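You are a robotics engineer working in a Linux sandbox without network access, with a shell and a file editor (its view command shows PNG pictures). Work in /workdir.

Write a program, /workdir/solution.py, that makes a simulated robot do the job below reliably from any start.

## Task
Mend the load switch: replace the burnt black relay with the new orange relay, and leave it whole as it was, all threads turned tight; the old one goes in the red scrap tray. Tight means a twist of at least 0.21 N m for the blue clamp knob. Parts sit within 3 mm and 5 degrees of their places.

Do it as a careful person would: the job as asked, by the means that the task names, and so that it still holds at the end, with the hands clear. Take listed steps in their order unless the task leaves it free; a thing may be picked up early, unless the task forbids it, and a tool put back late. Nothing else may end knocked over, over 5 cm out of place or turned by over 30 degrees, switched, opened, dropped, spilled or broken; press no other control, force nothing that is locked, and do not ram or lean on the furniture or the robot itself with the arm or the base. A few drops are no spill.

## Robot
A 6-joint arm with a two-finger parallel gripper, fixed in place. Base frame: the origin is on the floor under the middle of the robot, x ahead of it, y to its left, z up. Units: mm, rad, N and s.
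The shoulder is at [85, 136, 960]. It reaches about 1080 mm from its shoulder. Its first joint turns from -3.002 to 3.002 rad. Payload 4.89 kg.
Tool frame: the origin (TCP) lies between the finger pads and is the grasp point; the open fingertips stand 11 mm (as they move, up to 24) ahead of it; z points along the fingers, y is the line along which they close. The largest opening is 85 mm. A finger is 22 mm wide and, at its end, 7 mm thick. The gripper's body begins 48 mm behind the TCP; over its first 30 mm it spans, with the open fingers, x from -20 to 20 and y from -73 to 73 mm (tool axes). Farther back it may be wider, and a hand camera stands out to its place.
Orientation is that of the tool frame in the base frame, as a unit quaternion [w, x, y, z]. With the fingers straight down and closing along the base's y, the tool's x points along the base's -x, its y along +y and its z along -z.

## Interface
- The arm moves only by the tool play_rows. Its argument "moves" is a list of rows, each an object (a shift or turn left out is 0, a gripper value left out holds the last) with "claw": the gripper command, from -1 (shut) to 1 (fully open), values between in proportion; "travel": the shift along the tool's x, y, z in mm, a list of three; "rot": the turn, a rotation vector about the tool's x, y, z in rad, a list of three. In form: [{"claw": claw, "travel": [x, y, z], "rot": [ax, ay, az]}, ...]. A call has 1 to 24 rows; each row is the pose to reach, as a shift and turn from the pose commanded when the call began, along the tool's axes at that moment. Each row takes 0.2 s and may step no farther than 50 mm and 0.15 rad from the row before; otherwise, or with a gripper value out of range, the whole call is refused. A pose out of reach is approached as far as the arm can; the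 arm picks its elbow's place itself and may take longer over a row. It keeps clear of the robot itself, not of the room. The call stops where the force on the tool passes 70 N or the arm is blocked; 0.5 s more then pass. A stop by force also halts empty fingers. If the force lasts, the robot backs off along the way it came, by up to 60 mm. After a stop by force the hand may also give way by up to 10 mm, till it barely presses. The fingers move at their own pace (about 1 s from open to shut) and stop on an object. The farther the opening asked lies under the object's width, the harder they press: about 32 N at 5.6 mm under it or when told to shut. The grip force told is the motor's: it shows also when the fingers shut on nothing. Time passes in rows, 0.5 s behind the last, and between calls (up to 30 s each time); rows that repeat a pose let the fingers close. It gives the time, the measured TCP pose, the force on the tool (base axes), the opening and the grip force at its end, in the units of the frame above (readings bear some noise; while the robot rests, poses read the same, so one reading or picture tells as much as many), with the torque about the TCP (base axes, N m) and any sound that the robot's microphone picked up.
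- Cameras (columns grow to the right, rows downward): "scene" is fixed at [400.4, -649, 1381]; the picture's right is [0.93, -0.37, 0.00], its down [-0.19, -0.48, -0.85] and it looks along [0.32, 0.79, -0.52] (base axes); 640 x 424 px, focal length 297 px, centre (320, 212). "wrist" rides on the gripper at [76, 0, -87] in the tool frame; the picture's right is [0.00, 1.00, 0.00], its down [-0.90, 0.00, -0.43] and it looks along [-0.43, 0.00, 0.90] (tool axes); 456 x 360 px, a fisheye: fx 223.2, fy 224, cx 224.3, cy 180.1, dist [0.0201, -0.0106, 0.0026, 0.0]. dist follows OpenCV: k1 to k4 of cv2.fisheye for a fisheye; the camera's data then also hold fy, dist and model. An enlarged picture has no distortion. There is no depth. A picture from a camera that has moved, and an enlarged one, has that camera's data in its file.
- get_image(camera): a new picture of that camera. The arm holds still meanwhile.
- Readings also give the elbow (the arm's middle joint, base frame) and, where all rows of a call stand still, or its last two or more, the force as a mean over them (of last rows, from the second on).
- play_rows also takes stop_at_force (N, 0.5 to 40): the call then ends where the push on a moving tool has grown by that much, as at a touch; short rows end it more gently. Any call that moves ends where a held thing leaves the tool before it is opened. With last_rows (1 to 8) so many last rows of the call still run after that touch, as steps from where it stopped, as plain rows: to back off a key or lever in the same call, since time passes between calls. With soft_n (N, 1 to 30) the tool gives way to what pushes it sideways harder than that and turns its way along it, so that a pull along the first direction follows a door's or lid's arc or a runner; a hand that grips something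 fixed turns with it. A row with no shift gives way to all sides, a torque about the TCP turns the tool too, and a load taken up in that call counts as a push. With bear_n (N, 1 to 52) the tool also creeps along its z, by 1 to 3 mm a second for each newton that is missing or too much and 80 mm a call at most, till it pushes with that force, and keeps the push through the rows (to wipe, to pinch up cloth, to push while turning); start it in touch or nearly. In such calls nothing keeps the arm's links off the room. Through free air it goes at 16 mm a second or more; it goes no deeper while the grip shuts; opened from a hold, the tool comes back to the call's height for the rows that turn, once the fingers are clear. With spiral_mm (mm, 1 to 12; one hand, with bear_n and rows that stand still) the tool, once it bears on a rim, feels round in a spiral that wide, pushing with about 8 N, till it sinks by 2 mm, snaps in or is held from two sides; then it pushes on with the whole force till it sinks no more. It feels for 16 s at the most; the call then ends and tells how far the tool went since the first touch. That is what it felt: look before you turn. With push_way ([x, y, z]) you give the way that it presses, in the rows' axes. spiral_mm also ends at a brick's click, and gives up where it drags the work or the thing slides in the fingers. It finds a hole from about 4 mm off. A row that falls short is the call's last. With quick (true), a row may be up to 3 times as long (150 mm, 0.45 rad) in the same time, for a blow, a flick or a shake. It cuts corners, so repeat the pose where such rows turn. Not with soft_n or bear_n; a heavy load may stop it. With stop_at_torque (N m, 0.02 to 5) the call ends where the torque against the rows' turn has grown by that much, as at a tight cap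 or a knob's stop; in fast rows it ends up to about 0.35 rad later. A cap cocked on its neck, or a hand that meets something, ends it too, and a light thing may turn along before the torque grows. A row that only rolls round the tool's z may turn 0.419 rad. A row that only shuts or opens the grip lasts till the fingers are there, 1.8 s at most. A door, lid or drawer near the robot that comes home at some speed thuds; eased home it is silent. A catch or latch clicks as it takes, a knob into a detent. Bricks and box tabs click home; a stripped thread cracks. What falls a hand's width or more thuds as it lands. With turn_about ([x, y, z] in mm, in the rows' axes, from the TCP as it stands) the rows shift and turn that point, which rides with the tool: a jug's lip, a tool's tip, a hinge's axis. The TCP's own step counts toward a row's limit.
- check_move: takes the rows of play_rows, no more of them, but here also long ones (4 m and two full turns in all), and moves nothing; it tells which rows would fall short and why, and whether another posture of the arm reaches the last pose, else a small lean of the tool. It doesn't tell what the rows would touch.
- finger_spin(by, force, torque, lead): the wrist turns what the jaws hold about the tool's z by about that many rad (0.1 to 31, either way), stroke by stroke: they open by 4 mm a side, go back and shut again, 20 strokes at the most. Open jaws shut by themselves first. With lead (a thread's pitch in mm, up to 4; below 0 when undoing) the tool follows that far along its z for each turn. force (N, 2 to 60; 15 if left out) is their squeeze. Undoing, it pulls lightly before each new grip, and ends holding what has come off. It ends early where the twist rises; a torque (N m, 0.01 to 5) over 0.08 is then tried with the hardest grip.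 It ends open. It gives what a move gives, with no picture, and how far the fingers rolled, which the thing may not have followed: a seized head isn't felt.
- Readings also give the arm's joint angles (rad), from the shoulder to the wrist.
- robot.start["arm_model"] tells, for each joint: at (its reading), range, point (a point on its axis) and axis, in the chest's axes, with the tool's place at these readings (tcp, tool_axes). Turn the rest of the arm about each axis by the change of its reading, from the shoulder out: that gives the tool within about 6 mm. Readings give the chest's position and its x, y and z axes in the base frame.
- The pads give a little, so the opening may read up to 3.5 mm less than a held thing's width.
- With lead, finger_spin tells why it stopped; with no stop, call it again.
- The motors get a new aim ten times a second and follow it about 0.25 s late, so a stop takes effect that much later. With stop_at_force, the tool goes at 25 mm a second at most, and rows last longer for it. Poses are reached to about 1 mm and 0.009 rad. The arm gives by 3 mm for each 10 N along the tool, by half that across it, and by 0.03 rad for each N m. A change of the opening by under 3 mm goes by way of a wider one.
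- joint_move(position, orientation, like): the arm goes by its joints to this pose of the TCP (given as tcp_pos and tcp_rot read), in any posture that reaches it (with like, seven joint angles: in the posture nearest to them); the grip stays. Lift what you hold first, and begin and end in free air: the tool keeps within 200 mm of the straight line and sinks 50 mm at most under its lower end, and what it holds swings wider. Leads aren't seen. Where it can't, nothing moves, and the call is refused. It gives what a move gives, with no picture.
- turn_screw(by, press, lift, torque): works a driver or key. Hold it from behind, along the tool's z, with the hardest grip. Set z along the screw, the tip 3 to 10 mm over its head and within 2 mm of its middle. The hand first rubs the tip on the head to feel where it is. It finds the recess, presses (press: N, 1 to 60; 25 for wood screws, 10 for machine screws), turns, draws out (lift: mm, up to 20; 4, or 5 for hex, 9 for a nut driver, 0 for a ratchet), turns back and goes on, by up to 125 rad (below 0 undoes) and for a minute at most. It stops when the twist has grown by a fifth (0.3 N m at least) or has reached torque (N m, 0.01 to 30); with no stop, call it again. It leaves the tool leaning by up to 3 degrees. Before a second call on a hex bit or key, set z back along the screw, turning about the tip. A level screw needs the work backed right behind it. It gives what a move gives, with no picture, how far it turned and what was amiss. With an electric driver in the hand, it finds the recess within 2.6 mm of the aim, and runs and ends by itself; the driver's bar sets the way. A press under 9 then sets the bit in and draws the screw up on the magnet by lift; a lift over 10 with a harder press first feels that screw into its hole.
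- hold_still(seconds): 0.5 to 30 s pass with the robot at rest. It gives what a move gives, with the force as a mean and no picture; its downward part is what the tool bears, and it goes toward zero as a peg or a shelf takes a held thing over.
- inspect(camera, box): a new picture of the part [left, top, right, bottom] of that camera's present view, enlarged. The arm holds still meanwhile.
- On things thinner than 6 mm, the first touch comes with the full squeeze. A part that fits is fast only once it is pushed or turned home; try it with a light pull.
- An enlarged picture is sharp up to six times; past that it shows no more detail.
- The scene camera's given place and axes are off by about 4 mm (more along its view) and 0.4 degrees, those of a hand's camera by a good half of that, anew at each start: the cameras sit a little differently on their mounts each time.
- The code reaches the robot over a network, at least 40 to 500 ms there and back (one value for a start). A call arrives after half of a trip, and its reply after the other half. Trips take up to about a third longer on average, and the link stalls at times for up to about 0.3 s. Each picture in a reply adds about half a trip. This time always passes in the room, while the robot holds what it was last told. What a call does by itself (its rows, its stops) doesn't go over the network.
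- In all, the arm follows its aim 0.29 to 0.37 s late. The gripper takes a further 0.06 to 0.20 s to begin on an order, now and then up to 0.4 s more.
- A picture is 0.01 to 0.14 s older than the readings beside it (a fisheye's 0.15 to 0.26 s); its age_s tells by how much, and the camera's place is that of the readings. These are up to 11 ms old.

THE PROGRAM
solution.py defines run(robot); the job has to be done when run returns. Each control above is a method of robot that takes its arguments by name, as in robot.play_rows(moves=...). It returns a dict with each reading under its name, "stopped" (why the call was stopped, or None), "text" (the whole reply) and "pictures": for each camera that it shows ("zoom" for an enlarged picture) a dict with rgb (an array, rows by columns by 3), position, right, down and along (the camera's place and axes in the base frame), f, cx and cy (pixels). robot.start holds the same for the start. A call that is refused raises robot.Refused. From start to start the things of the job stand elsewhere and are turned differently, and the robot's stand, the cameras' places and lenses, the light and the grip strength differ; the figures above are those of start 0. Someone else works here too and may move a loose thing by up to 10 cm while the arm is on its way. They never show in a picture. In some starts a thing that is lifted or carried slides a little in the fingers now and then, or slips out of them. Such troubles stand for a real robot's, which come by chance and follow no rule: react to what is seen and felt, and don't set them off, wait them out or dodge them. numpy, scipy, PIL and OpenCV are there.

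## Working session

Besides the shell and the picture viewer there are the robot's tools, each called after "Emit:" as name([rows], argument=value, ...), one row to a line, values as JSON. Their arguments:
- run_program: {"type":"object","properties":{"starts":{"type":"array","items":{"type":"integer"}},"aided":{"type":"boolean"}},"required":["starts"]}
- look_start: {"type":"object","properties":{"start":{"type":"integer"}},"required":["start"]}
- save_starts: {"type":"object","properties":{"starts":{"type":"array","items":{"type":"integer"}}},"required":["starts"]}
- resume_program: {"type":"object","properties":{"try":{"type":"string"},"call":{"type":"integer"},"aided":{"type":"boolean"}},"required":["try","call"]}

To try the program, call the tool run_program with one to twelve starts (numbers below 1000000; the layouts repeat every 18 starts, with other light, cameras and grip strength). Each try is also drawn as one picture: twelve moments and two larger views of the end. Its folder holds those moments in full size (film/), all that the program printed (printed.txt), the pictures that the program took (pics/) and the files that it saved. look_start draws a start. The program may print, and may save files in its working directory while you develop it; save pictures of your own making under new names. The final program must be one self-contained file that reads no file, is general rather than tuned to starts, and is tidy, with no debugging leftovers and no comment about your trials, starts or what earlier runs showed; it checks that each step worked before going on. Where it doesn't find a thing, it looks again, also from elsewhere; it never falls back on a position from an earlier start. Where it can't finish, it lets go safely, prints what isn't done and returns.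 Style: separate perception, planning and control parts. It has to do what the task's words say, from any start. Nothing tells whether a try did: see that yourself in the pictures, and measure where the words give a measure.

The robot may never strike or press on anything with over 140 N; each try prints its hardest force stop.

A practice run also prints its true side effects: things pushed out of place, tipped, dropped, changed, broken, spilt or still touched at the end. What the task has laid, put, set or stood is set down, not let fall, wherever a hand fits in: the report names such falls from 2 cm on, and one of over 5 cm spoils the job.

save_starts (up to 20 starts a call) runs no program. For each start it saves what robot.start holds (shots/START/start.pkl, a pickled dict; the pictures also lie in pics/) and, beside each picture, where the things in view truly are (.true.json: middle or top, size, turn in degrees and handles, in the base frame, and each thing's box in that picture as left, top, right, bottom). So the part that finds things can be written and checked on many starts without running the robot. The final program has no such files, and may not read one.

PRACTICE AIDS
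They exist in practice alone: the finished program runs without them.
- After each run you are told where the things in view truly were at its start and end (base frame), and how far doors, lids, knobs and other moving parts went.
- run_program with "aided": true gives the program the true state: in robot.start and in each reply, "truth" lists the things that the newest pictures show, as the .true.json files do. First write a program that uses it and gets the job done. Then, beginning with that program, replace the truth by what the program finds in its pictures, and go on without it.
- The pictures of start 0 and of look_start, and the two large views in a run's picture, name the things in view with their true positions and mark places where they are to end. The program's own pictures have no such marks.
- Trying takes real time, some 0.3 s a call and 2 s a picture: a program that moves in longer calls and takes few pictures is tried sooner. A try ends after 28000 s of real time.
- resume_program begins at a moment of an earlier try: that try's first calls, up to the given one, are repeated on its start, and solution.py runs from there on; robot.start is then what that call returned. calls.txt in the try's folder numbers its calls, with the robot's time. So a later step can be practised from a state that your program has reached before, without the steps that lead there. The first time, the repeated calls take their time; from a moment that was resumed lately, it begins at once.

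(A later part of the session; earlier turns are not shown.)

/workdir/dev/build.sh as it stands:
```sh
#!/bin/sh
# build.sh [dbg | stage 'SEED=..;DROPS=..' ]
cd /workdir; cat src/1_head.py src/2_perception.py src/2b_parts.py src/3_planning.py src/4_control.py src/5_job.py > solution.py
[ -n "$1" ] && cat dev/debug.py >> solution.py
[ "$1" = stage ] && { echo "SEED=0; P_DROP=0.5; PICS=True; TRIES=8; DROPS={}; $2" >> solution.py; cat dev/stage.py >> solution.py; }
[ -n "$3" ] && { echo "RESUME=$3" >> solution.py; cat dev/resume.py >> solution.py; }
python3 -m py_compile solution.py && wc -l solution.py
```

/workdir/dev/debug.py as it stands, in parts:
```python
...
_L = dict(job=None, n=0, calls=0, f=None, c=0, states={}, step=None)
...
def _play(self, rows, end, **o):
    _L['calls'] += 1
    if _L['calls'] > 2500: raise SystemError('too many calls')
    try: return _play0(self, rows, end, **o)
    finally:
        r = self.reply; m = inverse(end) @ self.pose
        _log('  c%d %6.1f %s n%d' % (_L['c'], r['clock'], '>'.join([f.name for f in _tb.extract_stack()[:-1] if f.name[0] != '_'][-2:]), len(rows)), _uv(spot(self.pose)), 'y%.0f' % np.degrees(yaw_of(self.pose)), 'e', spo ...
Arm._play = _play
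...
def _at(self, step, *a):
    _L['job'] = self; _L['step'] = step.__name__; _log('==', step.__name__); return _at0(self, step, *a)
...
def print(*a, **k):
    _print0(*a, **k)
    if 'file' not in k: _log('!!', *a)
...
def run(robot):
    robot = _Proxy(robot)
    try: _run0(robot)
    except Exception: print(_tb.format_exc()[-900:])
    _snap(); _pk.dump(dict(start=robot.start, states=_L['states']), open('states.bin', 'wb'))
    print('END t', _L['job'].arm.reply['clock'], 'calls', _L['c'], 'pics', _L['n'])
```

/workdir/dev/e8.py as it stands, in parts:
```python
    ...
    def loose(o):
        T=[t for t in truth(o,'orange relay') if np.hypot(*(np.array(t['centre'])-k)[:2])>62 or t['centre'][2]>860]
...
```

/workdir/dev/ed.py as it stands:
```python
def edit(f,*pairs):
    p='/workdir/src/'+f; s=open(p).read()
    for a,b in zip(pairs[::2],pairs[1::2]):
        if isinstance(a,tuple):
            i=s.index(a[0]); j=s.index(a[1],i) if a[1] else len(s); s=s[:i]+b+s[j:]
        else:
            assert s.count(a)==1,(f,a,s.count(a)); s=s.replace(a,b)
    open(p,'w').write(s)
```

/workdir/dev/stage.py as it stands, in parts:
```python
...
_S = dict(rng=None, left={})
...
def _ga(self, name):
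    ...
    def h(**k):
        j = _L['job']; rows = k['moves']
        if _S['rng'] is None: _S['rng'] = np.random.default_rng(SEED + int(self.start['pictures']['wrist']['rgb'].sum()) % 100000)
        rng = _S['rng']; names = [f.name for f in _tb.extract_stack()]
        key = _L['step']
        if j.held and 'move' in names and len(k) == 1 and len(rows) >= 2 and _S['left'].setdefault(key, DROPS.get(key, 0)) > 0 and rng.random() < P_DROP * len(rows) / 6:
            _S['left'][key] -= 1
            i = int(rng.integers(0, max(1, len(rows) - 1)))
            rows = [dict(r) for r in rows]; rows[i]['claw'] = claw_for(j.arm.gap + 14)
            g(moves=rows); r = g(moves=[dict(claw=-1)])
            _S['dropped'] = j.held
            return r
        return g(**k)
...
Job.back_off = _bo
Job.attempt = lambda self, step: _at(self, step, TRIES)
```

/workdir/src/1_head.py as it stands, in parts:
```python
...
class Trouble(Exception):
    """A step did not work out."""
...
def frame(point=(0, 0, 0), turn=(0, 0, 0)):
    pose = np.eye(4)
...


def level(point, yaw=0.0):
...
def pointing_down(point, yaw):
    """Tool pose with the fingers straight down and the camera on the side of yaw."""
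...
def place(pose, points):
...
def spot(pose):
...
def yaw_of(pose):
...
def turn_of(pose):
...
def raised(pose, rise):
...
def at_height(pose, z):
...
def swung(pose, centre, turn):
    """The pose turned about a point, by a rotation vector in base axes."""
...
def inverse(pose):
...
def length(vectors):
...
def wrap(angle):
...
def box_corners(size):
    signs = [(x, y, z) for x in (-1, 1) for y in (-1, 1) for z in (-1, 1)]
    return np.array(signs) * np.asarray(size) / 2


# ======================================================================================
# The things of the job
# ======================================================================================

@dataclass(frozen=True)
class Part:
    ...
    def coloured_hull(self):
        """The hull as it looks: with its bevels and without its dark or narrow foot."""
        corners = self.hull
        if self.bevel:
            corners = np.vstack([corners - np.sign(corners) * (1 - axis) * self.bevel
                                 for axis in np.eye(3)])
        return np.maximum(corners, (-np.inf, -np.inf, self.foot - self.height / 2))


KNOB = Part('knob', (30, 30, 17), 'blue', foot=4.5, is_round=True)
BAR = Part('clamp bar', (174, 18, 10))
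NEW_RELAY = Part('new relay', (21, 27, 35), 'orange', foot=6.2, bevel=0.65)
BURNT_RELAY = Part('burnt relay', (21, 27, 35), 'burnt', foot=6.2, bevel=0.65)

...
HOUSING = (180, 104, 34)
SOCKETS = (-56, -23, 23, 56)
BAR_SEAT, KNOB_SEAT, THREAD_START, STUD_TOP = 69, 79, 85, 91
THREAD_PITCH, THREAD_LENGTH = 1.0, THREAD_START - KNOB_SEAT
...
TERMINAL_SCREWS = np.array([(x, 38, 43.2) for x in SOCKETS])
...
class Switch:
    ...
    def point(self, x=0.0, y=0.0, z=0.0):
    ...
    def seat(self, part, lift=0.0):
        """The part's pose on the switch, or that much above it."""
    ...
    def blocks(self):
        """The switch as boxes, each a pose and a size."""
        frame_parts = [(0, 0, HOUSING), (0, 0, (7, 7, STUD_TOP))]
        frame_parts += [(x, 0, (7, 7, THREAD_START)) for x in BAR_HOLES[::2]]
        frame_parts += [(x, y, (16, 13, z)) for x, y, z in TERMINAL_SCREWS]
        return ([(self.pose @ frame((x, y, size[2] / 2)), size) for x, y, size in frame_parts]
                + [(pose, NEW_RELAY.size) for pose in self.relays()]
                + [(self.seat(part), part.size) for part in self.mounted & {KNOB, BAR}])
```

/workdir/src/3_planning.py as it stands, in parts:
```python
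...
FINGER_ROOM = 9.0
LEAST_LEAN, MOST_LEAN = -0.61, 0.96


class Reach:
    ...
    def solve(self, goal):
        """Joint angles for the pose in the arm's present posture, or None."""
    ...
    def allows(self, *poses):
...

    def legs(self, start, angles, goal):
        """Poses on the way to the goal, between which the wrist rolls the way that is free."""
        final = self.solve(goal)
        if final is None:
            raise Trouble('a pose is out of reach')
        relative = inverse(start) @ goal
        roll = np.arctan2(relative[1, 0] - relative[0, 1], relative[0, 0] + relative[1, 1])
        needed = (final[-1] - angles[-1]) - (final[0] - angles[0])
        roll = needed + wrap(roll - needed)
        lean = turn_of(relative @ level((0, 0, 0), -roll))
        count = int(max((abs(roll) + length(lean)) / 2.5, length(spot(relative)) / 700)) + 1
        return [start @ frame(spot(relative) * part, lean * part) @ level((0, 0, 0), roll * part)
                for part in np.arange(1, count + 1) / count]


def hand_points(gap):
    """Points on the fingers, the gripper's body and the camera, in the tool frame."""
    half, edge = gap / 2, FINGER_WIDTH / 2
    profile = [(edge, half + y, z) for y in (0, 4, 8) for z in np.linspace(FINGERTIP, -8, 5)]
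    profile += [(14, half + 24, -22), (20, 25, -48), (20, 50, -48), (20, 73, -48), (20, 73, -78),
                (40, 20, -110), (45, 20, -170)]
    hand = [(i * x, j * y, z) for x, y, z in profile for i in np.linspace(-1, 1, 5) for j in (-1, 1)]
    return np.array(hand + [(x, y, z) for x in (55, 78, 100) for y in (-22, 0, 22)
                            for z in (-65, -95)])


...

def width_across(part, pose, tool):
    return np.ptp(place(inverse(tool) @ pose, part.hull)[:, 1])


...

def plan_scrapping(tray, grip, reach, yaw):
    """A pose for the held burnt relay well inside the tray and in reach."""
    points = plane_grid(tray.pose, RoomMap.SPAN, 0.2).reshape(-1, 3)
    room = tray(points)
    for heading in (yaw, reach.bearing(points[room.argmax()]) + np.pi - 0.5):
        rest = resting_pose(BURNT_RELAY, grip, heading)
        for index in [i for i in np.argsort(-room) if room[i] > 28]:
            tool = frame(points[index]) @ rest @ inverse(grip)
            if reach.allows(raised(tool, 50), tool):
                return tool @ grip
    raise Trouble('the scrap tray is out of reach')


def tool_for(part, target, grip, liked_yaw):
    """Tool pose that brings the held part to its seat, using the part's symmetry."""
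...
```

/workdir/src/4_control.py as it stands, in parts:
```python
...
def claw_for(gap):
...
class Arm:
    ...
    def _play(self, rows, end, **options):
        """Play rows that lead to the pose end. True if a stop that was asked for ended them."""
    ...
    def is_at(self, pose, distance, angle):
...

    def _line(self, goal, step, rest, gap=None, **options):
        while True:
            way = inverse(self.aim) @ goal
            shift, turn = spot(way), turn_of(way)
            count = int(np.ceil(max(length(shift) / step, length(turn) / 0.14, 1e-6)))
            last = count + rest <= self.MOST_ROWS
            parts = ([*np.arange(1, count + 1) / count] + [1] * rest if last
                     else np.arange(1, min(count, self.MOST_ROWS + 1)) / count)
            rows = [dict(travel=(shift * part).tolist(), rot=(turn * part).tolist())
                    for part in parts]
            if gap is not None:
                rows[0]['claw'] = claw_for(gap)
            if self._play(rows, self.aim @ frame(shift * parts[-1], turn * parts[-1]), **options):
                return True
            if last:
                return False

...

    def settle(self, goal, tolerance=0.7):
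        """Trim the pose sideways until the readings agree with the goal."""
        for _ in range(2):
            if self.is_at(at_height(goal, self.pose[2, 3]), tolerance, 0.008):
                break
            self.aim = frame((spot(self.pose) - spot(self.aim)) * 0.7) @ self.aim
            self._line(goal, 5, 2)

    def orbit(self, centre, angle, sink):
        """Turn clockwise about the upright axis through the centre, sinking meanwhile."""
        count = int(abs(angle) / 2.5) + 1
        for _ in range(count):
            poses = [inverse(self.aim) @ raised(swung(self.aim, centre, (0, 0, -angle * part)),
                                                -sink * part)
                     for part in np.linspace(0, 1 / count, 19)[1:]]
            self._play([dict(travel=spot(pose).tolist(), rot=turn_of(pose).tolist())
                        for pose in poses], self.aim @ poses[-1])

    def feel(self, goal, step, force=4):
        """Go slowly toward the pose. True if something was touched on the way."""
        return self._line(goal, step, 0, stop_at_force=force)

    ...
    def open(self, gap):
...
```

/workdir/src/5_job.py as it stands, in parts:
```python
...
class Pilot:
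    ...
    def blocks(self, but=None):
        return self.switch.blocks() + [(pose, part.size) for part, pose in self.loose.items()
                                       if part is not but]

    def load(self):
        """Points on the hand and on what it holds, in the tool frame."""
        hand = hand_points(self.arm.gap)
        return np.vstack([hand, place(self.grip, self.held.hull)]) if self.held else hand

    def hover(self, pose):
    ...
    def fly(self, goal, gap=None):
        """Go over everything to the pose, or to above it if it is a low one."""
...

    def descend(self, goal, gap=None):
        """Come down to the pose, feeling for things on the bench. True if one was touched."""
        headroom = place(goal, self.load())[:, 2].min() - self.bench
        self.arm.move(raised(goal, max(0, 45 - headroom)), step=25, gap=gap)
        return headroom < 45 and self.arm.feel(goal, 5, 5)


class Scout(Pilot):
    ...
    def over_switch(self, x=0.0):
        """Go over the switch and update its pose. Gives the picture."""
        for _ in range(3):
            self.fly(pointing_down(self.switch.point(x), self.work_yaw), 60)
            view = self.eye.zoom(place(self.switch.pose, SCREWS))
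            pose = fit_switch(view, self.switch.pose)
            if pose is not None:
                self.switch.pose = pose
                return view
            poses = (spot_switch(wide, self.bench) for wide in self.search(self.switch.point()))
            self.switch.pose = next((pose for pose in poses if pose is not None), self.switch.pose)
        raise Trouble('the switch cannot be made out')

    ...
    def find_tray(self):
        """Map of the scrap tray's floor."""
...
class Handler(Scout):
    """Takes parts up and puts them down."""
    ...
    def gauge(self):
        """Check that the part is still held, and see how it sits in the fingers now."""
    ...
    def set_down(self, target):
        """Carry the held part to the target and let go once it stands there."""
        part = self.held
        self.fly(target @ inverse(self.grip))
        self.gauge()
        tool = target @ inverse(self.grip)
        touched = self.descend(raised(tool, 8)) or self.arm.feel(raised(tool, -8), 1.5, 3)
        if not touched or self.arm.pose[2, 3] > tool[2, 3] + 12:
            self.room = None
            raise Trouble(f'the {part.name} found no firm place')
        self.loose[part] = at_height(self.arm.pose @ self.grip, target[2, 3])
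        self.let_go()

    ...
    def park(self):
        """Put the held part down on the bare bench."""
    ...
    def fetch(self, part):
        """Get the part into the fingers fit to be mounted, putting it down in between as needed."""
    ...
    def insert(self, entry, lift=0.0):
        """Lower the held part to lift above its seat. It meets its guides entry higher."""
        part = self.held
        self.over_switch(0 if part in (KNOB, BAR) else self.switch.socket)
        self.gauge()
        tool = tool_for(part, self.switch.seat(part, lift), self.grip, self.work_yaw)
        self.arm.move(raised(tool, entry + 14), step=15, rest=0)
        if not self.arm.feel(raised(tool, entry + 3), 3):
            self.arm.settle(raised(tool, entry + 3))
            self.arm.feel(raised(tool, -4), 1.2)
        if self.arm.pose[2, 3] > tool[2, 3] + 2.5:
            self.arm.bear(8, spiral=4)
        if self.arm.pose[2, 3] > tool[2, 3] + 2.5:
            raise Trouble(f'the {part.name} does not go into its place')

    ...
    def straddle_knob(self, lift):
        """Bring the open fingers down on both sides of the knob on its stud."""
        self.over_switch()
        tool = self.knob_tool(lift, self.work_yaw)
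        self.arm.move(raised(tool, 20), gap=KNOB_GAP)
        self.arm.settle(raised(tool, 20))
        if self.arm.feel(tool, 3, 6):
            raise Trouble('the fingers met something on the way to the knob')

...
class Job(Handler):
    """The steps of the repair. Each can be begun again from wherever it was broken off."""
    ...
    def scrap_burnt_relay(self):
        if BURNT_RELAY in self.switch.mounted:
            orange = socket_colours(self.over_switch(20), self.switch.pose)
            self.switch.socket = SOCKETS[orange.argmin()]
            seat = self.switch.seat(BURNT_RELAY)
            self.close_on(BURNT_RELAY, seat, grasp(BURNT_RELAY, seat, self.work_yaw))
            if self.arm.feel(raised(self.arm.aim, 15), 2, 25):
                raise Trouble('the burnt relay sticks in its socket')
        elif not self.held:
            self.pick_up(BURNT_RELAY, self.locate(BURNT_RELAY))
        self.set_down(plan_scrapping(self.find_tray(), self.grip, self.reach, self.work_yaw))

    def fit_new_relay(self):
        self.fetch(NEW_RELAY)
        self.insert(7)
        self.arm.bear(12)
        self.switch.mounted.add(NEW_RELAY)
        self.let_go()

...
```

View /workdir/pics/m.png

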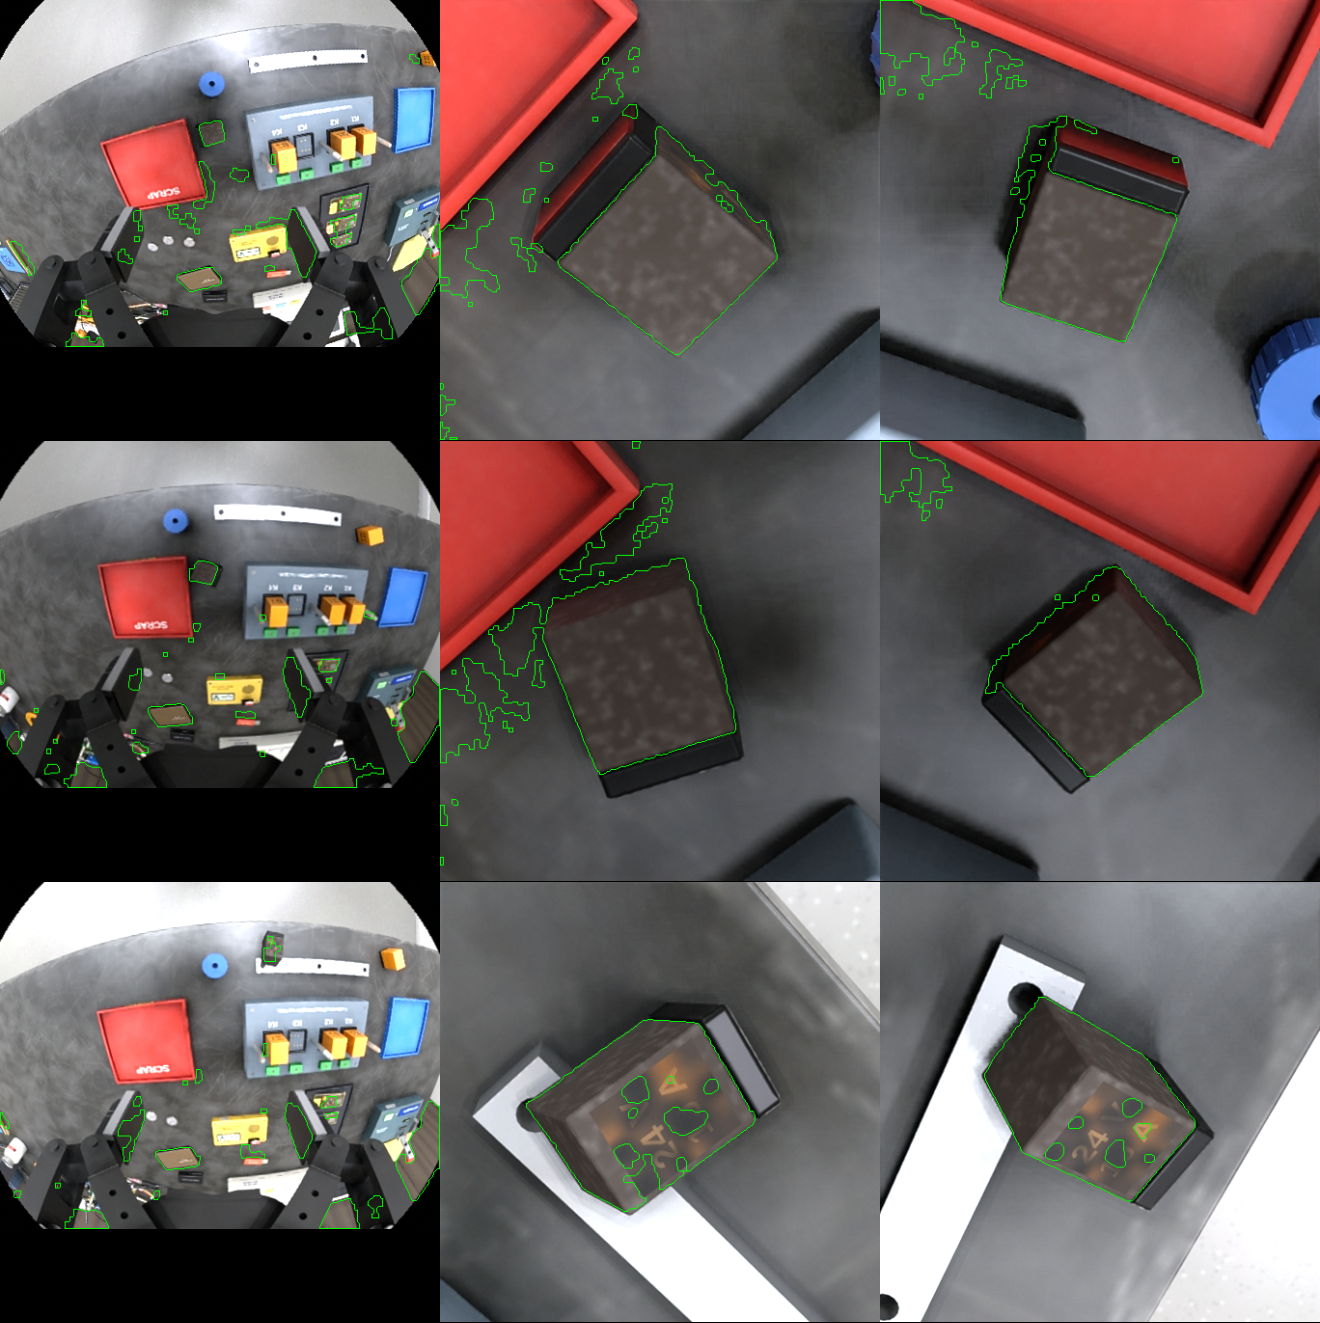

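```bash
cd /workdir && cp -r src src_v2 && python3 - <<'E'
exec(open('dev/ed.py').read())
edit('1_head.py',
'''    return np.array(signs) * np.asarray(size) / 2
''','''    return np.array(signs) * np.asarray(size) / 2


def box_points(size, spacing=10):
    steps = [np.linspace(-side / 2, side / 2, int(side / spacing) + 2) for side in size]
    return np.stack(np.meshgrid(*steps), -1).reshape(-1, 3)
''',
'''        return np.maximum(corners, (-np.inf, -np.inf, self.foot - self.height / 2))
''','''        return np.maximum(corners, (-np.inf, -np.inf, self.foot - self.height / 2))

    def block(self, pose):
        """A level box round the part: its pose and size."""
        box = level(spot(pose), yaw_of(pose))
        return box, np.ptp(place(inverse(box) @ pose, self.hull), axis=0)
''',
"SOCKETS = (-56, -23, 23, 56)\n","SOCKETS, SOCKET_DEPTH = (-56, -23, 23, 56), 7\n",
"""        frame_parts += [(x, y, (16, 13, z)) for x, y, z in TERMINAL_SCREWS]
""","""        frame_parts += [(x, y, (16, 13, z)) for x, y, z in TERMINAL_SCREWS]
        frame_parts += [(x, 0, (25, 31, HOUSING[2] + SOCKET_DEPTH)) for x in SOCKETS]
""")
edit('3_planning.py',
("    def legs(self, start","def hand_points"),
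'''    def turning(self, start, angles, goal):
        """The lean and the roll that lead to the goal, with the wrist rolling the way that is free."""
        final = self.solve(goal)
        if final is None:
            raise Trouble('a pose is out of reach')
        relative = inverse(start) @ goal
        roll = np.arctan2(relative[1, 0] - relative[0, 1], relative[0, 0] + relative[1, 1])
        needed = (final[-1] - angles[-1]) - (final[0] - angles[0])
        roll = needed + wrap(roll - needed)
        return turn_of(relative @ level((0, 0, 0), -roll)), roll

    def way(self, start, angles, goal, step, via=()):
        """Poses a step apart on straight lines from the start through the points to the goal."""
        lean, roll = self.turning(start, angles, goal)
        corners = np.array([spot(start), *via, spot(goal)])
        marks = np.cumsum([0, *length(np.diff(corners, axis=0)) + 1e-6])
        count = int(max(marks[-1] / step, (abs(roll) + length(lean)) / TURN_STEP)) + 1
        poses = []
        for part in np.arange(1, count + 1) / count:
            poses.append(start @ frame(turn=lean * part) @ level((0, 0, 0), roll * part))
            poses[-1][:3, 3] = [np.interp(part * marks[-1], marks, axis) for axis in corners.T]
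        return poses


''',
"LEAST_LEAN, MOST_LEAN = -0.61, 0.96\n","LEAST_LEAN, MOST_LEAN = -0.61, 0.96\nTURN_STEP = 0.125\n",
'''def width_across(''','''def front_lane(switch, start, goal):
    """Points by which a part leaves or enters the row of relays: in front of it, not over it."""
    def leaving(here, there):
        if abs(here[0]) > 90 or abs(here[1]) > 20 or (abs(there[0]) < 110 and there[1] > -40):
            return []
        corner = [np.clip(there[0], -120, 120)] * bool(there[1] > -40)
        return [switch.point(x, -40) for x in [here[0], *corner]]

    here, there = place(inverse(switch.pose), [start, goal])
    return [(*point[:2], start[2]) for point in leaving(here, there) + leaving(there, here)[::-1]]


def rise_to_pass(points, blocks, bench):
    """How far the points must rise to be clear over the bench and the blocks under them."""
    rise = bench + 20 - points[:, 2].min()
    for pose, size in blocks:
        over = np.all(abs(place(inverse(pose), points))[:, :2] < np.array(size[:2]) / 2 + 6, 1)
        if over.any():
            rise = max(rise, pose[2, 3] + size[2] / 2 + 9 - points[over, 2].min())
    return rise


def keep_low(poses, load, blocks, bench):
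    """The way through the poses at the least height at which the load passes over everything."""
    needs = [pose[2, 3] + rise_to_pass(place(pose, load), blocks, bench) for pose in poses]
    way = [poses[0]]
    for index, pose in enumerate(poses):
        last, pose = way[-1], at_height(pose, max(needs[max(index - 1, 0):index + 2]))
        heights = np.linspace(last[2, 3], pose[2, 3], int(abs(pose[2, 3] - last[2, 3]) / 20) + 2)
        way += [at_height(last if z > last[2, 3] else pose, z) for z in heights[1:-1]] + [pose]
    return way[1:]


def width_across(''')
edit('4_control.py',
("    def _line(self","    def settle("),
'''    def follow(self, poses, gap=None, **options):
        """Go through the poses, a row for each. True if a stop that was asked for ended it."""
        for first in range(0, len(poses), self.MOST_ROWS):
            chunk = poses[first:first + self.MOST_ROWS]
            rows = [dict(travel=spot(way).tolist(), rot=turn_of(way).tolist())
                    for way in inverse(self.aim) @ np.array(chunk)]
            if gap is not None:
                rows[0]['claw'] = claw_for(gap)
            if self._play(rows, chunk[-1], **options):
                return True
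        return False

    def _line(self, goal, step, rest, gap=None, **options):
        way = self.reach.way(self.aim, self.angles, goal, step)
        return self.follow(way + [goal] * rest, gap, **options)

    def move(self, goal, step=35, rest=2, gap=None):
        """Go straight to the pose through free air."""
        self._line(goal, step, rest, gap)
        if not self.is_at(goal, 4, 0.03):
            self._line(goal, 10, 2)
        if not self.is_at(goal, 4, 0.03):
            raise Trouble('the arm fell short of its aim')

''',
("        count = int(abs(angle) / 2.5) + 1","    def feel("),
'''        self.follow([raised(swung(self.aim, centre, (0, 0, -angle * part)), -sink * part)
                     for part in np.linspace(0, 1, int(abs(angle) / TURN_STEP) + 2)[1:]])

''')
edit('5_job.py',
"""[(pose, part.size) for part, pose in self.loose.items()
                                       if part is not but]""","""[part.block(pose) for part, pose in self.loose.items()
                                       if part is not but]""",
"""        return np.vstack([hand, place(self.grip, self.held.hull)]) if self.held else hand
""","""        return np.vstack([hand, place(self.grip, box_points(self.held.size))]) if self.held else hand
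""",
"""    def descend(self""",'''    def carry(self, goal):
        """Take the held part to just over the pose. It is kept low, so that no fall is a long one."""
        start = self.arm.aim
        way = self.reach.way(start, self.arm.angles, at_height(goal, start[2, 3]), 8,
                             front_lane(self.switch, spot(start), spot(goal)))
        way = keep_low([start, *way], self.load(), self.blocks(), self.bench)
        if not self.reach.allows(*way[::3]) or self.arm.follow(way + way[-1:], stop_at_force=6):
            self.fly(goal)

    def seat_tool(self, lift=0.0):
        """Tool pose that holds the part at this height over its seat."""
        return tool_for(self.held, self.switch.seat(self.held, lift), self.grip, self.work_yaw)

    def descend(self''',
'''        """Go over the switch and update its pose. Gives the picture."""
        for _ in range(3):
            self.fly(pointing_down(self.switch.point(x), self.work_yaw), 60)
''','''        """Go over the switch, or over a held part's seat, and update its pose. Gives the picture."""
        for _ in range(3):
            if self.held:
                self.carry(self.seat_tool())
            else:
                self.fly(pointing_down(self.switch.point(x), self.work_yaw), 60)
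''',
"""        self.fly(target @ inverse(self.grip))
""","""        self.carry(target @ inverse(self.grip))
""",
"self.descend(raised(tool, 8)) or","self.arm.feel(raised(tool, 8), 4, 5) or",
"""        self.over_switch(0 if part in (KNOB, BAR) else self.switch.socket)
        self.gauge()
        tool = tool_for(part, self.switch.seat(part, lift), self.grip, self.work_yaw)
        self.arm.move(raised(tool, entry + 14), step=15, rest=0)
""","""        self.over_switch()
        self.gauge()
        tool = self.seat_tool(lift)
        self.arm.feel(at_height(tool, self.arm.aim[2, 3]), 3)
""",
"self.insert(7)","self.insert(SOCKET_DEPTH)",
"""        if BURNT_RELAY in self.switch.mounted:
            orange""","""        tray = self.find_tray()
        if BURNT_RELAY in self.switch.mounted:
            orange""",
"plan_scrapping(self.find_tray(),","plan_scrapping(tray,")
E
sed -i "s/if j.held and 'move' in names and len(k) == 1 and len(rows) >= 2/if j.held and ('move' in names or 'carry' in names) and len(rows) >= 2/; s/g(moves=rows); r =/g(**dict(k, moves=rows)); r =/; s/P_DROP \* len(rows) \/ 6/P_DROP * len(rows) \/ 24/" dev/stage.py; grep -n 'legs' src/*; dev/build.sh dbg
```

```text
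1724 solution.py
```

```bash
cd /workdir && python3 - <<'E'
exec(open('dev/ed.py').read())
edit('3_planning.py',
("        final = self.solve(goal)\n        if final is None:","        return turn_of(relative @"),
'''        relative, final = inverse(start) @ goal, self.solve(goal)
        roll = np.arctan2(relative[1, 0] - relative[0, 1], relative[0, 0] + relative[1, 1])
        if final is not None:
            needed = (final[-1] - angles[-1]) - (final[0] - angles[0])
            roll = needed + wrap(roll - needed)
''')
edit('4_control.py',
'''        """Go straight to the pose through free air."""
''','''        """Go straight to the pose through free air."""
        if not self.reach.allows(goal):
            raise Trouble('a pose is out of reach')
''')
E
dev/build.sh dbg
```

```text
1724 solution.py
```

Emit:
run_program(starts=[128,133,139], aided=true)

```text
start 128: the program ran to its end; ended at 456 s after 202 calls; force stops 0; side effects: none; picture: runs/021_start128/film.png
truly, at the start (base frame, mm): clamp bar middle [668.0, 485.0, 874.0], turned -45.0 degrees; orange relay middle [628.0, 524.0, 852.0], turned -45.0 degrees; orange relay middle [652.0, 501.0, 852.0], turned -45.0 degrees; orange relay middle [458.0, 575.0, 817.0], turned 54.0 degrees; orange relay middle [708.0, 445.0, 852.0], turned -45.0 degrees; blue clamp knob middle [668.0, 485.0, 887.0], turned -45.0 degrees; burnt black relay middle [684.0, 468.0, 852.0], turned -45.0 degrees; red scrap tray top [831.0, 322.0, 804.0], turned -45.0 degrees; red scrap tray middle [831.0, 322.0, 805.0], turned -45.0 degrees
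truly, at the end (base frame, mm): clamp bar middle [667.0, 484.0, 874.0], turned -45.0 degrees; orange relay middle [628.0, 524.0, 852.0], turned -45.0 degrees; orange relay middle [652.0, 501.0, 852.0], turned -45.0 degrees; orange relay middle [684.0, 468.0, 852.0], turned 134.0 degrees; orange relay middle [707.0, 444.0, 852.0], turned -45.0 degrees; blue clamp knob middle [668.0, 484.0, 887.0], turned -16.0 degrees; burnt black relay middle [828.0, 325.0, 821.0], turned -45.0 degrees; red scrap tray top [831.0, 322.0, 804.0], turned -45.0 degrees; load switch middle [668.0, 484.0, 845.0], turned -45.0 degrees; spare radio module with the yellow sticker middle [716.0, 625.0, 807.0], turned -48.0 degrees; spare radio module with the orange sticker middle [751.0, 656.0, 807.0], turned -44.0 degrees; black module tray middle [749.0, 658.0, 804.0], turned -45.0 degrees; coin cell tester middle [862.0, 538.0, 811.0], turned -45.0 degrees; blue spares tray middle [512.0, 640.0, 805.0], turned -45.0 degrees; red scrap tray middle [831.0, 322.0, 805.0], turned -45.0 degrees; spare radio module with the blue sticker middle [787.0, 687.0, 807.0], turned -40.0 degrees
truly, parts that move: tester contact arm turns from -40 (shut) to 0 (open) degrees: -40 at the start, -40 to -40 on the way, -40 at the end; jig turn catch turns from 0 (shut) to 90 (open) degrees: 90 at the start, 90 to 90 on the way, 90 at the end; jig clamp turns from 0 (shut) to 105 (open) degrees: 105 at the start, 105 to 105 on the way, 105 at the end
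The knob is tight with 0.47 N m.
END t 455.8 calls 202 pics 27

start 133: the program ran to its end; ended at 478 s after 241 calls; force stops 0; side effects: none; picture: runs/021_start133/film.png
truly, at the start (base frame, mm): clamp bar middle [562.0, 590.0, 874.0], turned -45.0 degrees; orange relay middle [523.0, 630.0, 852.0], turned -45.0 degrees; orange relay middle [546.0, 607.0, 852.0], turned -45.0 degrees; orange relay middle [489.0, 706.0, 817.0], turned 61.0 degrees; orange relay middle [602.0, 551.0, 852.0], turned -45.0 degrees; blue clamp knob middle [562.0, 590.0, 887.0], turned -45.0 degrees; burnt black relay middle [578.0, 574.0, 852.0], turned -45.0 degrees; red scrap tray top [725.0, 428.0, 804.0], turned -45.0 degrees; load switch middle [562.0, 590.0, 845.0], turned -45.0 degrees
truly, at the end (base frame, mm): clamp bar middle [562.0, 589.0, 874.0], turned -45.0 degrees; orange relay middle [523.0, 630.0, 851.0], turned -45.0 degrees; orange relay middle [546.0, 606.0, 852.0], turned -45.0 degrees; orange relay middle [578.0, 574.0, 852.0], turned 134.0 degrees; orange relay middle [602.0, 550.0, 852.0], turned -45.0 degrees; blue clamp knob middle [562.0, 590.0, 887.0], turned -19.0 degrees; burnt black relay middle [721.0, 431.0, 821.0], turned -45.0 degrees; red scrap tray top [725.0, 428.0, 804.0], turned -45.0 degrees; load switch middle [562.0, 590.0, 845.0], turned -45.0 degrees; spare radio module with the yellow sticker middle [610.0, 730.0, 807.0], turned -48.0 degrees; spare radio module with the orange sticker middle [646.0, 762.0, 807.0], turned -44.0 degrees; black module tray middle [643.0, 764.0, 804.0], turned -45.0 degrees; coin cell tester middle [757.0, 643.0, 811.0], turned -45.0 degrees; blue spares tray middle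 [407.0, 746.0, 805.0], turned -45.0 degrees; red scrap tray middle [725.0, 428.0, 805.0], turned -45.0 degrees; spare radio module with the blue sticker middle [681.0, 793.0, 807.0], turned -40.0 degrees
truly, parts that move: tester contact arm turns from -40 (shut) to 0 (open) degrees: -40 at the start, -40 to -40 on the way, -40 at the end; START key slides from 0 (shut) to 2 (open) mm: -0 at the start, -0 to -0 on the way, -0 at the end
fit new relay: the new relay is no longer where it was
The knob is tight with 0.37 N m.
END t 477.8 calls 241 pics 34

start 139: the program ran to its end; ended at 517 s after 221 calls; force stops 0; side effects: none; picture: runs/021_start139/film.png
truly, at the start (base frame, mm): clamp bar middle [562.0, 590.0, 874.0], turned -45.0 degrees; orange relay middle [523.0, 630.0, 852.0], turned -45.0 degrees; orange relay middle [546.0, 607.0, 852.0], turned -45.0 degrees; orange relay middle [490.0, 788.0, 821.0], turned -2.0 degrees; orange relay middle [602.0, 551.0, 852.0], turned -45.0 degrees; blue clamp knob middle [562.0, 590.0, 887.0], turned -45.0 degrees; burnt black relay middle [578.0, 574.0, 852.0], turned -45.0 degrees; red scrap tray top [725.0, 428.0, 804.0], turned -45.0 degrees
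truly, at the end (base frame, mm): clamp bar middle [562.0, 590.0, 874.0], turned -45.0 degrees; orange relay middle [522.0, 630.0, 852.0], turned -45.0 degrees; orange relay middle [546.0, 607.0, 852.0], turned -45.0 degrees; orange relay middle [578.0, 574.0, 852.0], turned -45.0 degrees; orange relay middle [602.0, 551.0, 852.0], turned -45.0 degrees; blue clamp knob middle [562.0, 590.0, 887.0], turned -13.0 degrees; burnt black relay middle [720.0, 432.0, 821.0], turned -45.0 degrees; red scrap tray top [725.0, 428.0, 804.0], turned -45.0 degrees; load switch middle [562.0, 590.0, 845.0], turned -45.0 degrees; spare radio module with the yellow sticker middle [610.0, 730.0, 807.0], turned -48.0 degrees; spare radio module with the orange sticker middle [646.0, 762.0, 807.0], turned -44.0 degrees; black module tray middle [643.0, 764.0, 804.0], turned -45.0 degrees; coin cell tester middle [757.0, 643.0, 811.0], turned -45.0 degrees; red scrap tray middle [725.0, 428.0, 805.0], turned -45.0 degrees; spare radio module with the blue sticker middle [681.0, 793.0, 807.0], turned -40.0 degrees; blue spares tray middle [442.0, 795.0, 805.0], turned -54.0 degrees
truly, parts that move: tester contact arm turns from -40 (shut) to 0 (open) degrees: -40 at the start, -40 to -40 on the way, -40 at the end; START key slides from 0 (shut) to 2 (open) mm: -0 at the start, -0 to -0 on the way, -0 at the end; jig turn catch turns from 0 (shut) to 90 (open) degrees: 90 at the start, 90 to 90 on the way, 90 at the end; jig clamp turns from 0 (shut) to 105 (open) degrees: 105 at the start, 105 to 105 on the way, 105 at the end
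fit knob: the knob is no longer where it was
The knob is tight with 0.38 N m.
END t 516.5 calls 221 pics 31
```

```bash
cd /workdir; grep -B14 -A16 '^!! fit new' runs/021_start133/log.txt | cut -c1-200; echo -----; grep -B10 -A14 '^!! fit knob' runs/021_start139/log.txt | cut -c1-200; echo ----; sed -n '/== fit_new/,/== fit_bar/p' runs/021_start139/log.txt | cut -c1-200
```

```text
  c83  188.8 carry>follow n12 [223.9  -1.   56.3] y-45 e [-0.4  0.5  0.6] F [-0.2 -0.2 -0.3] M0.01 g 26.9   
  c84  190.2 feel>follow n3 [223.9  -0.7  48.4] y-45 e [-0.4  0.2  0.5] F [ 0.   0.4 -1. ] M-0.03 g 26.9   
  c85  192.4 feel>follow n11 [224.3  -1.3  41. ] y-45 e [-0.1  0.9 -8.1] F [-0.6  0.5  0.5] M-0.02 g 26.9  stopped in row 8: TOUCH 
  c86  193.7 let_go>open n1 [224.3  -1.5  41.1] y-45 e [ 0.   0.1 -0.1] F [-0.7  0.3 -0.7] M-0.02 g 38.9   
== fit_new_relay
  c87  195.5 move>follow n5 [224.1  -1.3 128.3] y-45 e [-0.2 -0.1  0.4] F [ 0.8 -0.6 -0.5] M0.01 g 38.9   
  c88  198.8 move>follow n13 [-134.2   27.7  131.4] y-88 e [-0.2  1.3 -1.4] F [0.  0.  0.1] M-0.02 g 84.9   
v014_look_at [('orange ', [489.0, 706.0, 817.0], 61.0, 0)]
    fit_resting [489.2 706.4 816.9] y60.7 t0.0
  c90  201.4 move>follow n7 [-133.8   29.   130.5] y-119 e [ 0.7  0.4 -2. ] F [0.4 0.4 0.3] M0.00 g 59.8   
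  c91  203.2 move>follow n5 [-134.8   29.7   69.8] y-119 e [-0.2  1.2 -1.3] F [ 0.1 -0.5 -1.2] M0.04 g 41.0   
  c92  204.1 feel>follow n1 [-134.8   29.8   67.4] y-119 e [-0.4  1.1 -0.9] F [-0.1  0.3  0. ] M-0.02 g 41.0   
v015_close_on []
    refit None
!! fit new relay: the new relay is no longer where it was
  c94  205.5 back_off>open n1 [-134.8   29.8   67.4] y-119 e [-0.4  1.1 -0.9] F [ 0.8  0.6 -0.8] M0.00 g 46.7   
  c95  207.0 move>follow n4 [-133.9   29.5  130.1] y-119 e [ 0.2  0.4 -1.6] F [0.  0.9 0.2] M-0.02 g 46.7   
  c96  209.2 move>follow n7 [-134.    29.3  132. ] y-87 e [ 0.   0.6 -2. ] F [ 0.8  0.6 -0.4] M0.00 g 84.8   
v016_look_at []
    fit_resting None
  c98  211.5 move>follow n7 [-133.4   28.3  201.6] y-121 e [ 1.4  0.2 -1.6] F [0.1 0.7 0.1] M-0.01 g 84.8   
v017_survey []
  c100  213.9 move>follow n7 [-119.8  -28.7  130.6] y-88 e [ 1.5  0.3 -0.6] F [-0.9  0.   0.1] M-0.02 g 84.8   
v018_look_at [('orange ', [457.0, 656.0, 817.0], 61.0, 0)]
    fit_resting [456.7 657.  817. ] y61.2 t0.0
  c102  217.3 move>follow n11 [-121.2  -28.5  129.6] y-29 e [ 0.3  0.4 -1.1] F [ 0.2 -0.8  1. ] M-0.01 g 59.9   
  c103  219.0 move>follow n5 [-121.5  -28.3   69.7] y-29 e [ 0.1  0.1 -1.2] F [ 0.1 -0.2  0.1] M0.03 g 34.7   
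  c104  220.0 feel>follow n1 [-121.6  -28.2   67.9] y-29 e [ 0.   0.1 -1.3] F [-0.4  0.1  0.5] M0.00 g 34.7   
v019_close_on [('orange ', [457.0, 656.0, 817.0], 61.0, 0)]
    refit [456.5 656.9 816.9] y61.1 t0.0
  c106  221.5 settle>follow n3 [-121.3  -28.5   66.8] y-29 e [ 0.3  0.3 -0.2] F [0.5 0.1 0.3] M-0.01 g 34.7   
-----
== fit_knob
  c121  304.4 move>follow n2 [  0.3  -0.  128.3] y-45 e [0.6 0.4 0.3] F [-0.6 -0.2 -0.2] M-0.02 g 29.6   
  c122  307.1 move>follow n8 [119.8 -96.8 128.9] y-88 e [ 1.  -0.   1.1] F [-0.3  0.2  0. ] M0.00 g 85.4   
v022_look_at [('blue cl', [579.0, 438.0, 808.0], 16.0, 0)]
    fit_resting [579.  437.4 808.9] y72.3 t0.0
  c124  309.8 move>follow n3 [119.8 -96.9 128.1] y-90 e [0.2 0.  0.4] F [ 0.3 -0.5 -0.8] M0.00 g 60.3   
  c125  311.8 move>follow n5 [120.1 -96.7  67.8] y-90 e [ 0.2 -0.4  0.7] F [ 0.1 -0.4  0.3] M-0.02 g 43.4   
  c126  313.6 feel>follow n4 [119.9 -97.2  47.9] y-90 e [0.4 0.1 1. ] F [-0.3 -0.4  0. ] M-0.01 g 43.4   
v023_close_on []
    refit None
!! fit knob: the knob is no longer where it was
  c128  315.5 back_off>open n1 [119.9 -97.2  48. ] y-90 e [0.4 0.1 0.9] F [0.5 0.6 0.3] M-0.01 g 49.2   
  c129  317.3 move>follow n4 [119.9 -97.  128.5] y-90 e [0.3 0.  0. ] F [-0.4  0.1  0.4] M0.02 g 49.2   
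  c130  318.9 move>follow n3 [119.9 -97.  129.4] y-88 e [0.3 0.1 0.6] F [0.3 0.4 0. ] M0.01 g 85.1   
v024_look_at []
    fit_resting None
  c132  322.5 move>follow n10 [119.7 -96.6 199.5] y-140 e [-0.2 -0.   0.5] F [-0.4 -0.2  0.1] M0.03 g 85.1   
v025_survey []
  c134  326.1 move>follow n10 [ 185.7 -117.4  129.2] y-88 e [0.4 0.2 0.8] F [0.5 0.4 0.7] M0.01 g 85.1   
v026_look_at [('blue cl', [612.0, 377.0, 808.0], 17.0, 0)]
    fit_resting [612.5 376.8 809.1] y60.3 t0.0
  c136  329.0 move>follow n3 [ 185.9 -116.6  127.4] y-90 e [0.1 0.5 1.1] F [ 0.2 -0.8  0.1] M0.02 g 60.5   
  c137  331.0 move>follow n5 [ 186.1 -116.8   67.5] y-90 e [0.4 0.5 1. ] F [0.9 0.2 0. ] M0.01 g 43.3   
  c138  332.8 feel>follow n4 [ 186.1 -116.7   48.5] y-90 e [0.4 0.4 0.6] F [1.4 0.3 0.3] M0.05 g 43.3   
v027_close_on [('blue cl', [612.0, 377.0, 808.0], 17.0, 0)]
----
== fit_new_relay
  c84  215.3 move>follow n5 [222.9  -1.  128.6] y-45 e [-0.   0.1  0. ] F [-1.  -0.5 -0.6] M0.05 g 38.4   
  c85  219.3 move>follow n15 [-196.6   96.9  130. ] y-88 e [-0.2 -1.1  0.1] F [ 0.3 -0.5  0.2] M0.04 g 85.1   
v014_look_at [('orange ', [490.0, 788.0, 821.0], -2.0, 0)]
    fit_resting [490.8 788.5 821.2] y-1.8 t0.0
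  c87  223.9 move>follow n14 [-189.9   90.4  130.8] y-2 e [ 0.9 -0.   0.2] F [ 0.9 -0.2 -0.1] M-0.04 g 60.3   
  c88  225.8 move>follow n5 [-190.9   90.3   70.9] y-2 e [ 0.  -0.7 -0.7] F [0.1 0.7 0.1] M-0.01 g 40.3   
v015_close_on [('orange ', [490.0, 788.0, 821.0], -2.0, 0)]
    refit [490.2 788.1 821.3] y-1.9 t0.0
  c90  228.0 settle>follow n3 [-191.3   89.6   70.2] y-2 e [-0.1 -0.8  0. ] F [-0.3  1.7 -0.6] M-0.02 g 40.3   
  c91  231.1 feel>follow n10 [-190.    89.8   39.8] y-2 e [ 1.  -0.1  0.9] F [-0.6  0.4 -0.2] M-0.01 g 40.3   
  c92  233.0 close_on>shut n2 [-190.    89.8   40. ] y-2 e [ 1.  -0.1  0.7] F [ 0.1 -0.2  0.5] M0.00 g 26.8   
  c93  242.3 carry>follow n24 [-94.3 -39.6  78.5] y-24 e [-0.4 -0.5  0.8] F [ 1.2 -0.3  0.6] M-0.01 g 26.8   
  c94  251.3 carry>follow n23 [24.1  0.3 85.3] y-45 e [ 0.1 -0.4  1. ] F [-0.3 -0.1  0.7] M0.03 g 26.8   
v016_over_switch []
    fit_switch [562.5 590.7 800. ] y-44.9 t0.0
v017_gauge [('orange ', [579.0, 574.0, 867.0], -45.0, 0), ('orange ', [602.0, 551.0, 852.0], -45.0, 0)]
    fit_held ('[-1.1  0.  18.8] y-0.1 t179.8', '->', '[-1.6 -0.1 19.7] y0.1 t178.3', 'world', '[578.8 575.2 865.9] y-44.8 t1.7')
  c97  253.6 feel>follow n1 [25.6 -0.2 86.3] y-45 e [ 0.4 -0.  -0. ] F [ 0.1  0.3 -1.2] M0.04 g 26.8   
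  c98  255.0 feel>follow n2 [25.5 -0.1 81.1] y-45 e [ 0.3 -0.1  0. ] F [-0.1  0.3 -0.8] M0.03 g 26.8   
  c99  257.8 feel>follow n12 [24.8 -0.2 73.8] y-45 e [-0.6  0.  -6.6] F [-0.7  0.7  0.1] M-0.01 g 26.8  stopped in row 10: TOUCH 
  c100  261.0 insert>bear n6 [23.7 -0.4 70.2] y-45 e [-1.   0.2  3.6] F [-0.3  0.   1. ] M-0.01 g 26.8 snap stopped in row 6: it sank and bears again, or is held from two sides ['mean force: [-2.75, -
  c101  262.4 bear>follow n2 [23.7 -0.4 70.2] y-45 e [ 0.  -0.   0.4] F [ 1.3 -0.2  0.6] M-0.02 g 26.8   
  c102  264.6 fit_new_relay>bear n6 [23.7 -0.4 70.2] y-45 e [ 0.  0. -0.] F [-1.6 -2.5 11.4] M-0.01 g 26.8   ['mean force: [-1.83, -1.9, 10.68]', "joints allow a turn about the tool's z of: [4.712, -1
  c103  266.0 bear>follow n2 [23.7 -0.4 70.2] y-45 e [0.1 0.  5.1] F [-1.1 -0.4  2.3] M0.05 g 26.8   
  c104  268.1 let_go>open n1 [23.8 -0.2 69.3] y-45 e [ 0.1 -0.2  0.9] F [ 0.9 -0.5  1.1] M0.00 g 38.7   
== fit_bar
```

```bash
cd /workdir && python3 - <<'E'
p='dev/stage.py'; s=open(p).read()
s=s.replace("Job.attempt = lambda self, step: _at(self, step, TRIES)","""def _att(self, step):
    if step.__name__ == globals().get('UNTIL'): raise SystemError('until')
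    return _at(self, step, TRIES)
Job.attempt = _att
_pu0 = Handler.put_aside
def _pu(self, part):
    _pu0(self, part)
    while globals().get('LOOP') and _S['left'].get(_L['step'], 0) > 0:
        self.fetch(part); self.carry(self.seat_tool()); self.room = None; self.park()
Handler.put_aside = _pu""")
open(p,'w').write(s)
p='dev/debug.py'; s=open(p).read()
s=s.replace("print(_tb.format_exc()[-900:])","print(_tb.format_exc()[-600:] if 'until' not in _tb.format_exc()[-10:] else '')")
s=s.replace("if f.name[0] != '_'][-2:]), len(rows))","if f.name[0] != '_' and f.name != 'follow'][-2:]), len(rows))")
open(p,'w').write(s)
E
dev/build.sh stage "DROPS=dict(remove_knob=10); P_DROP=0.8; LOOP=True; TRIES=14; UNTIL='remove_bar'"
```

```text
1775 solution.py
```

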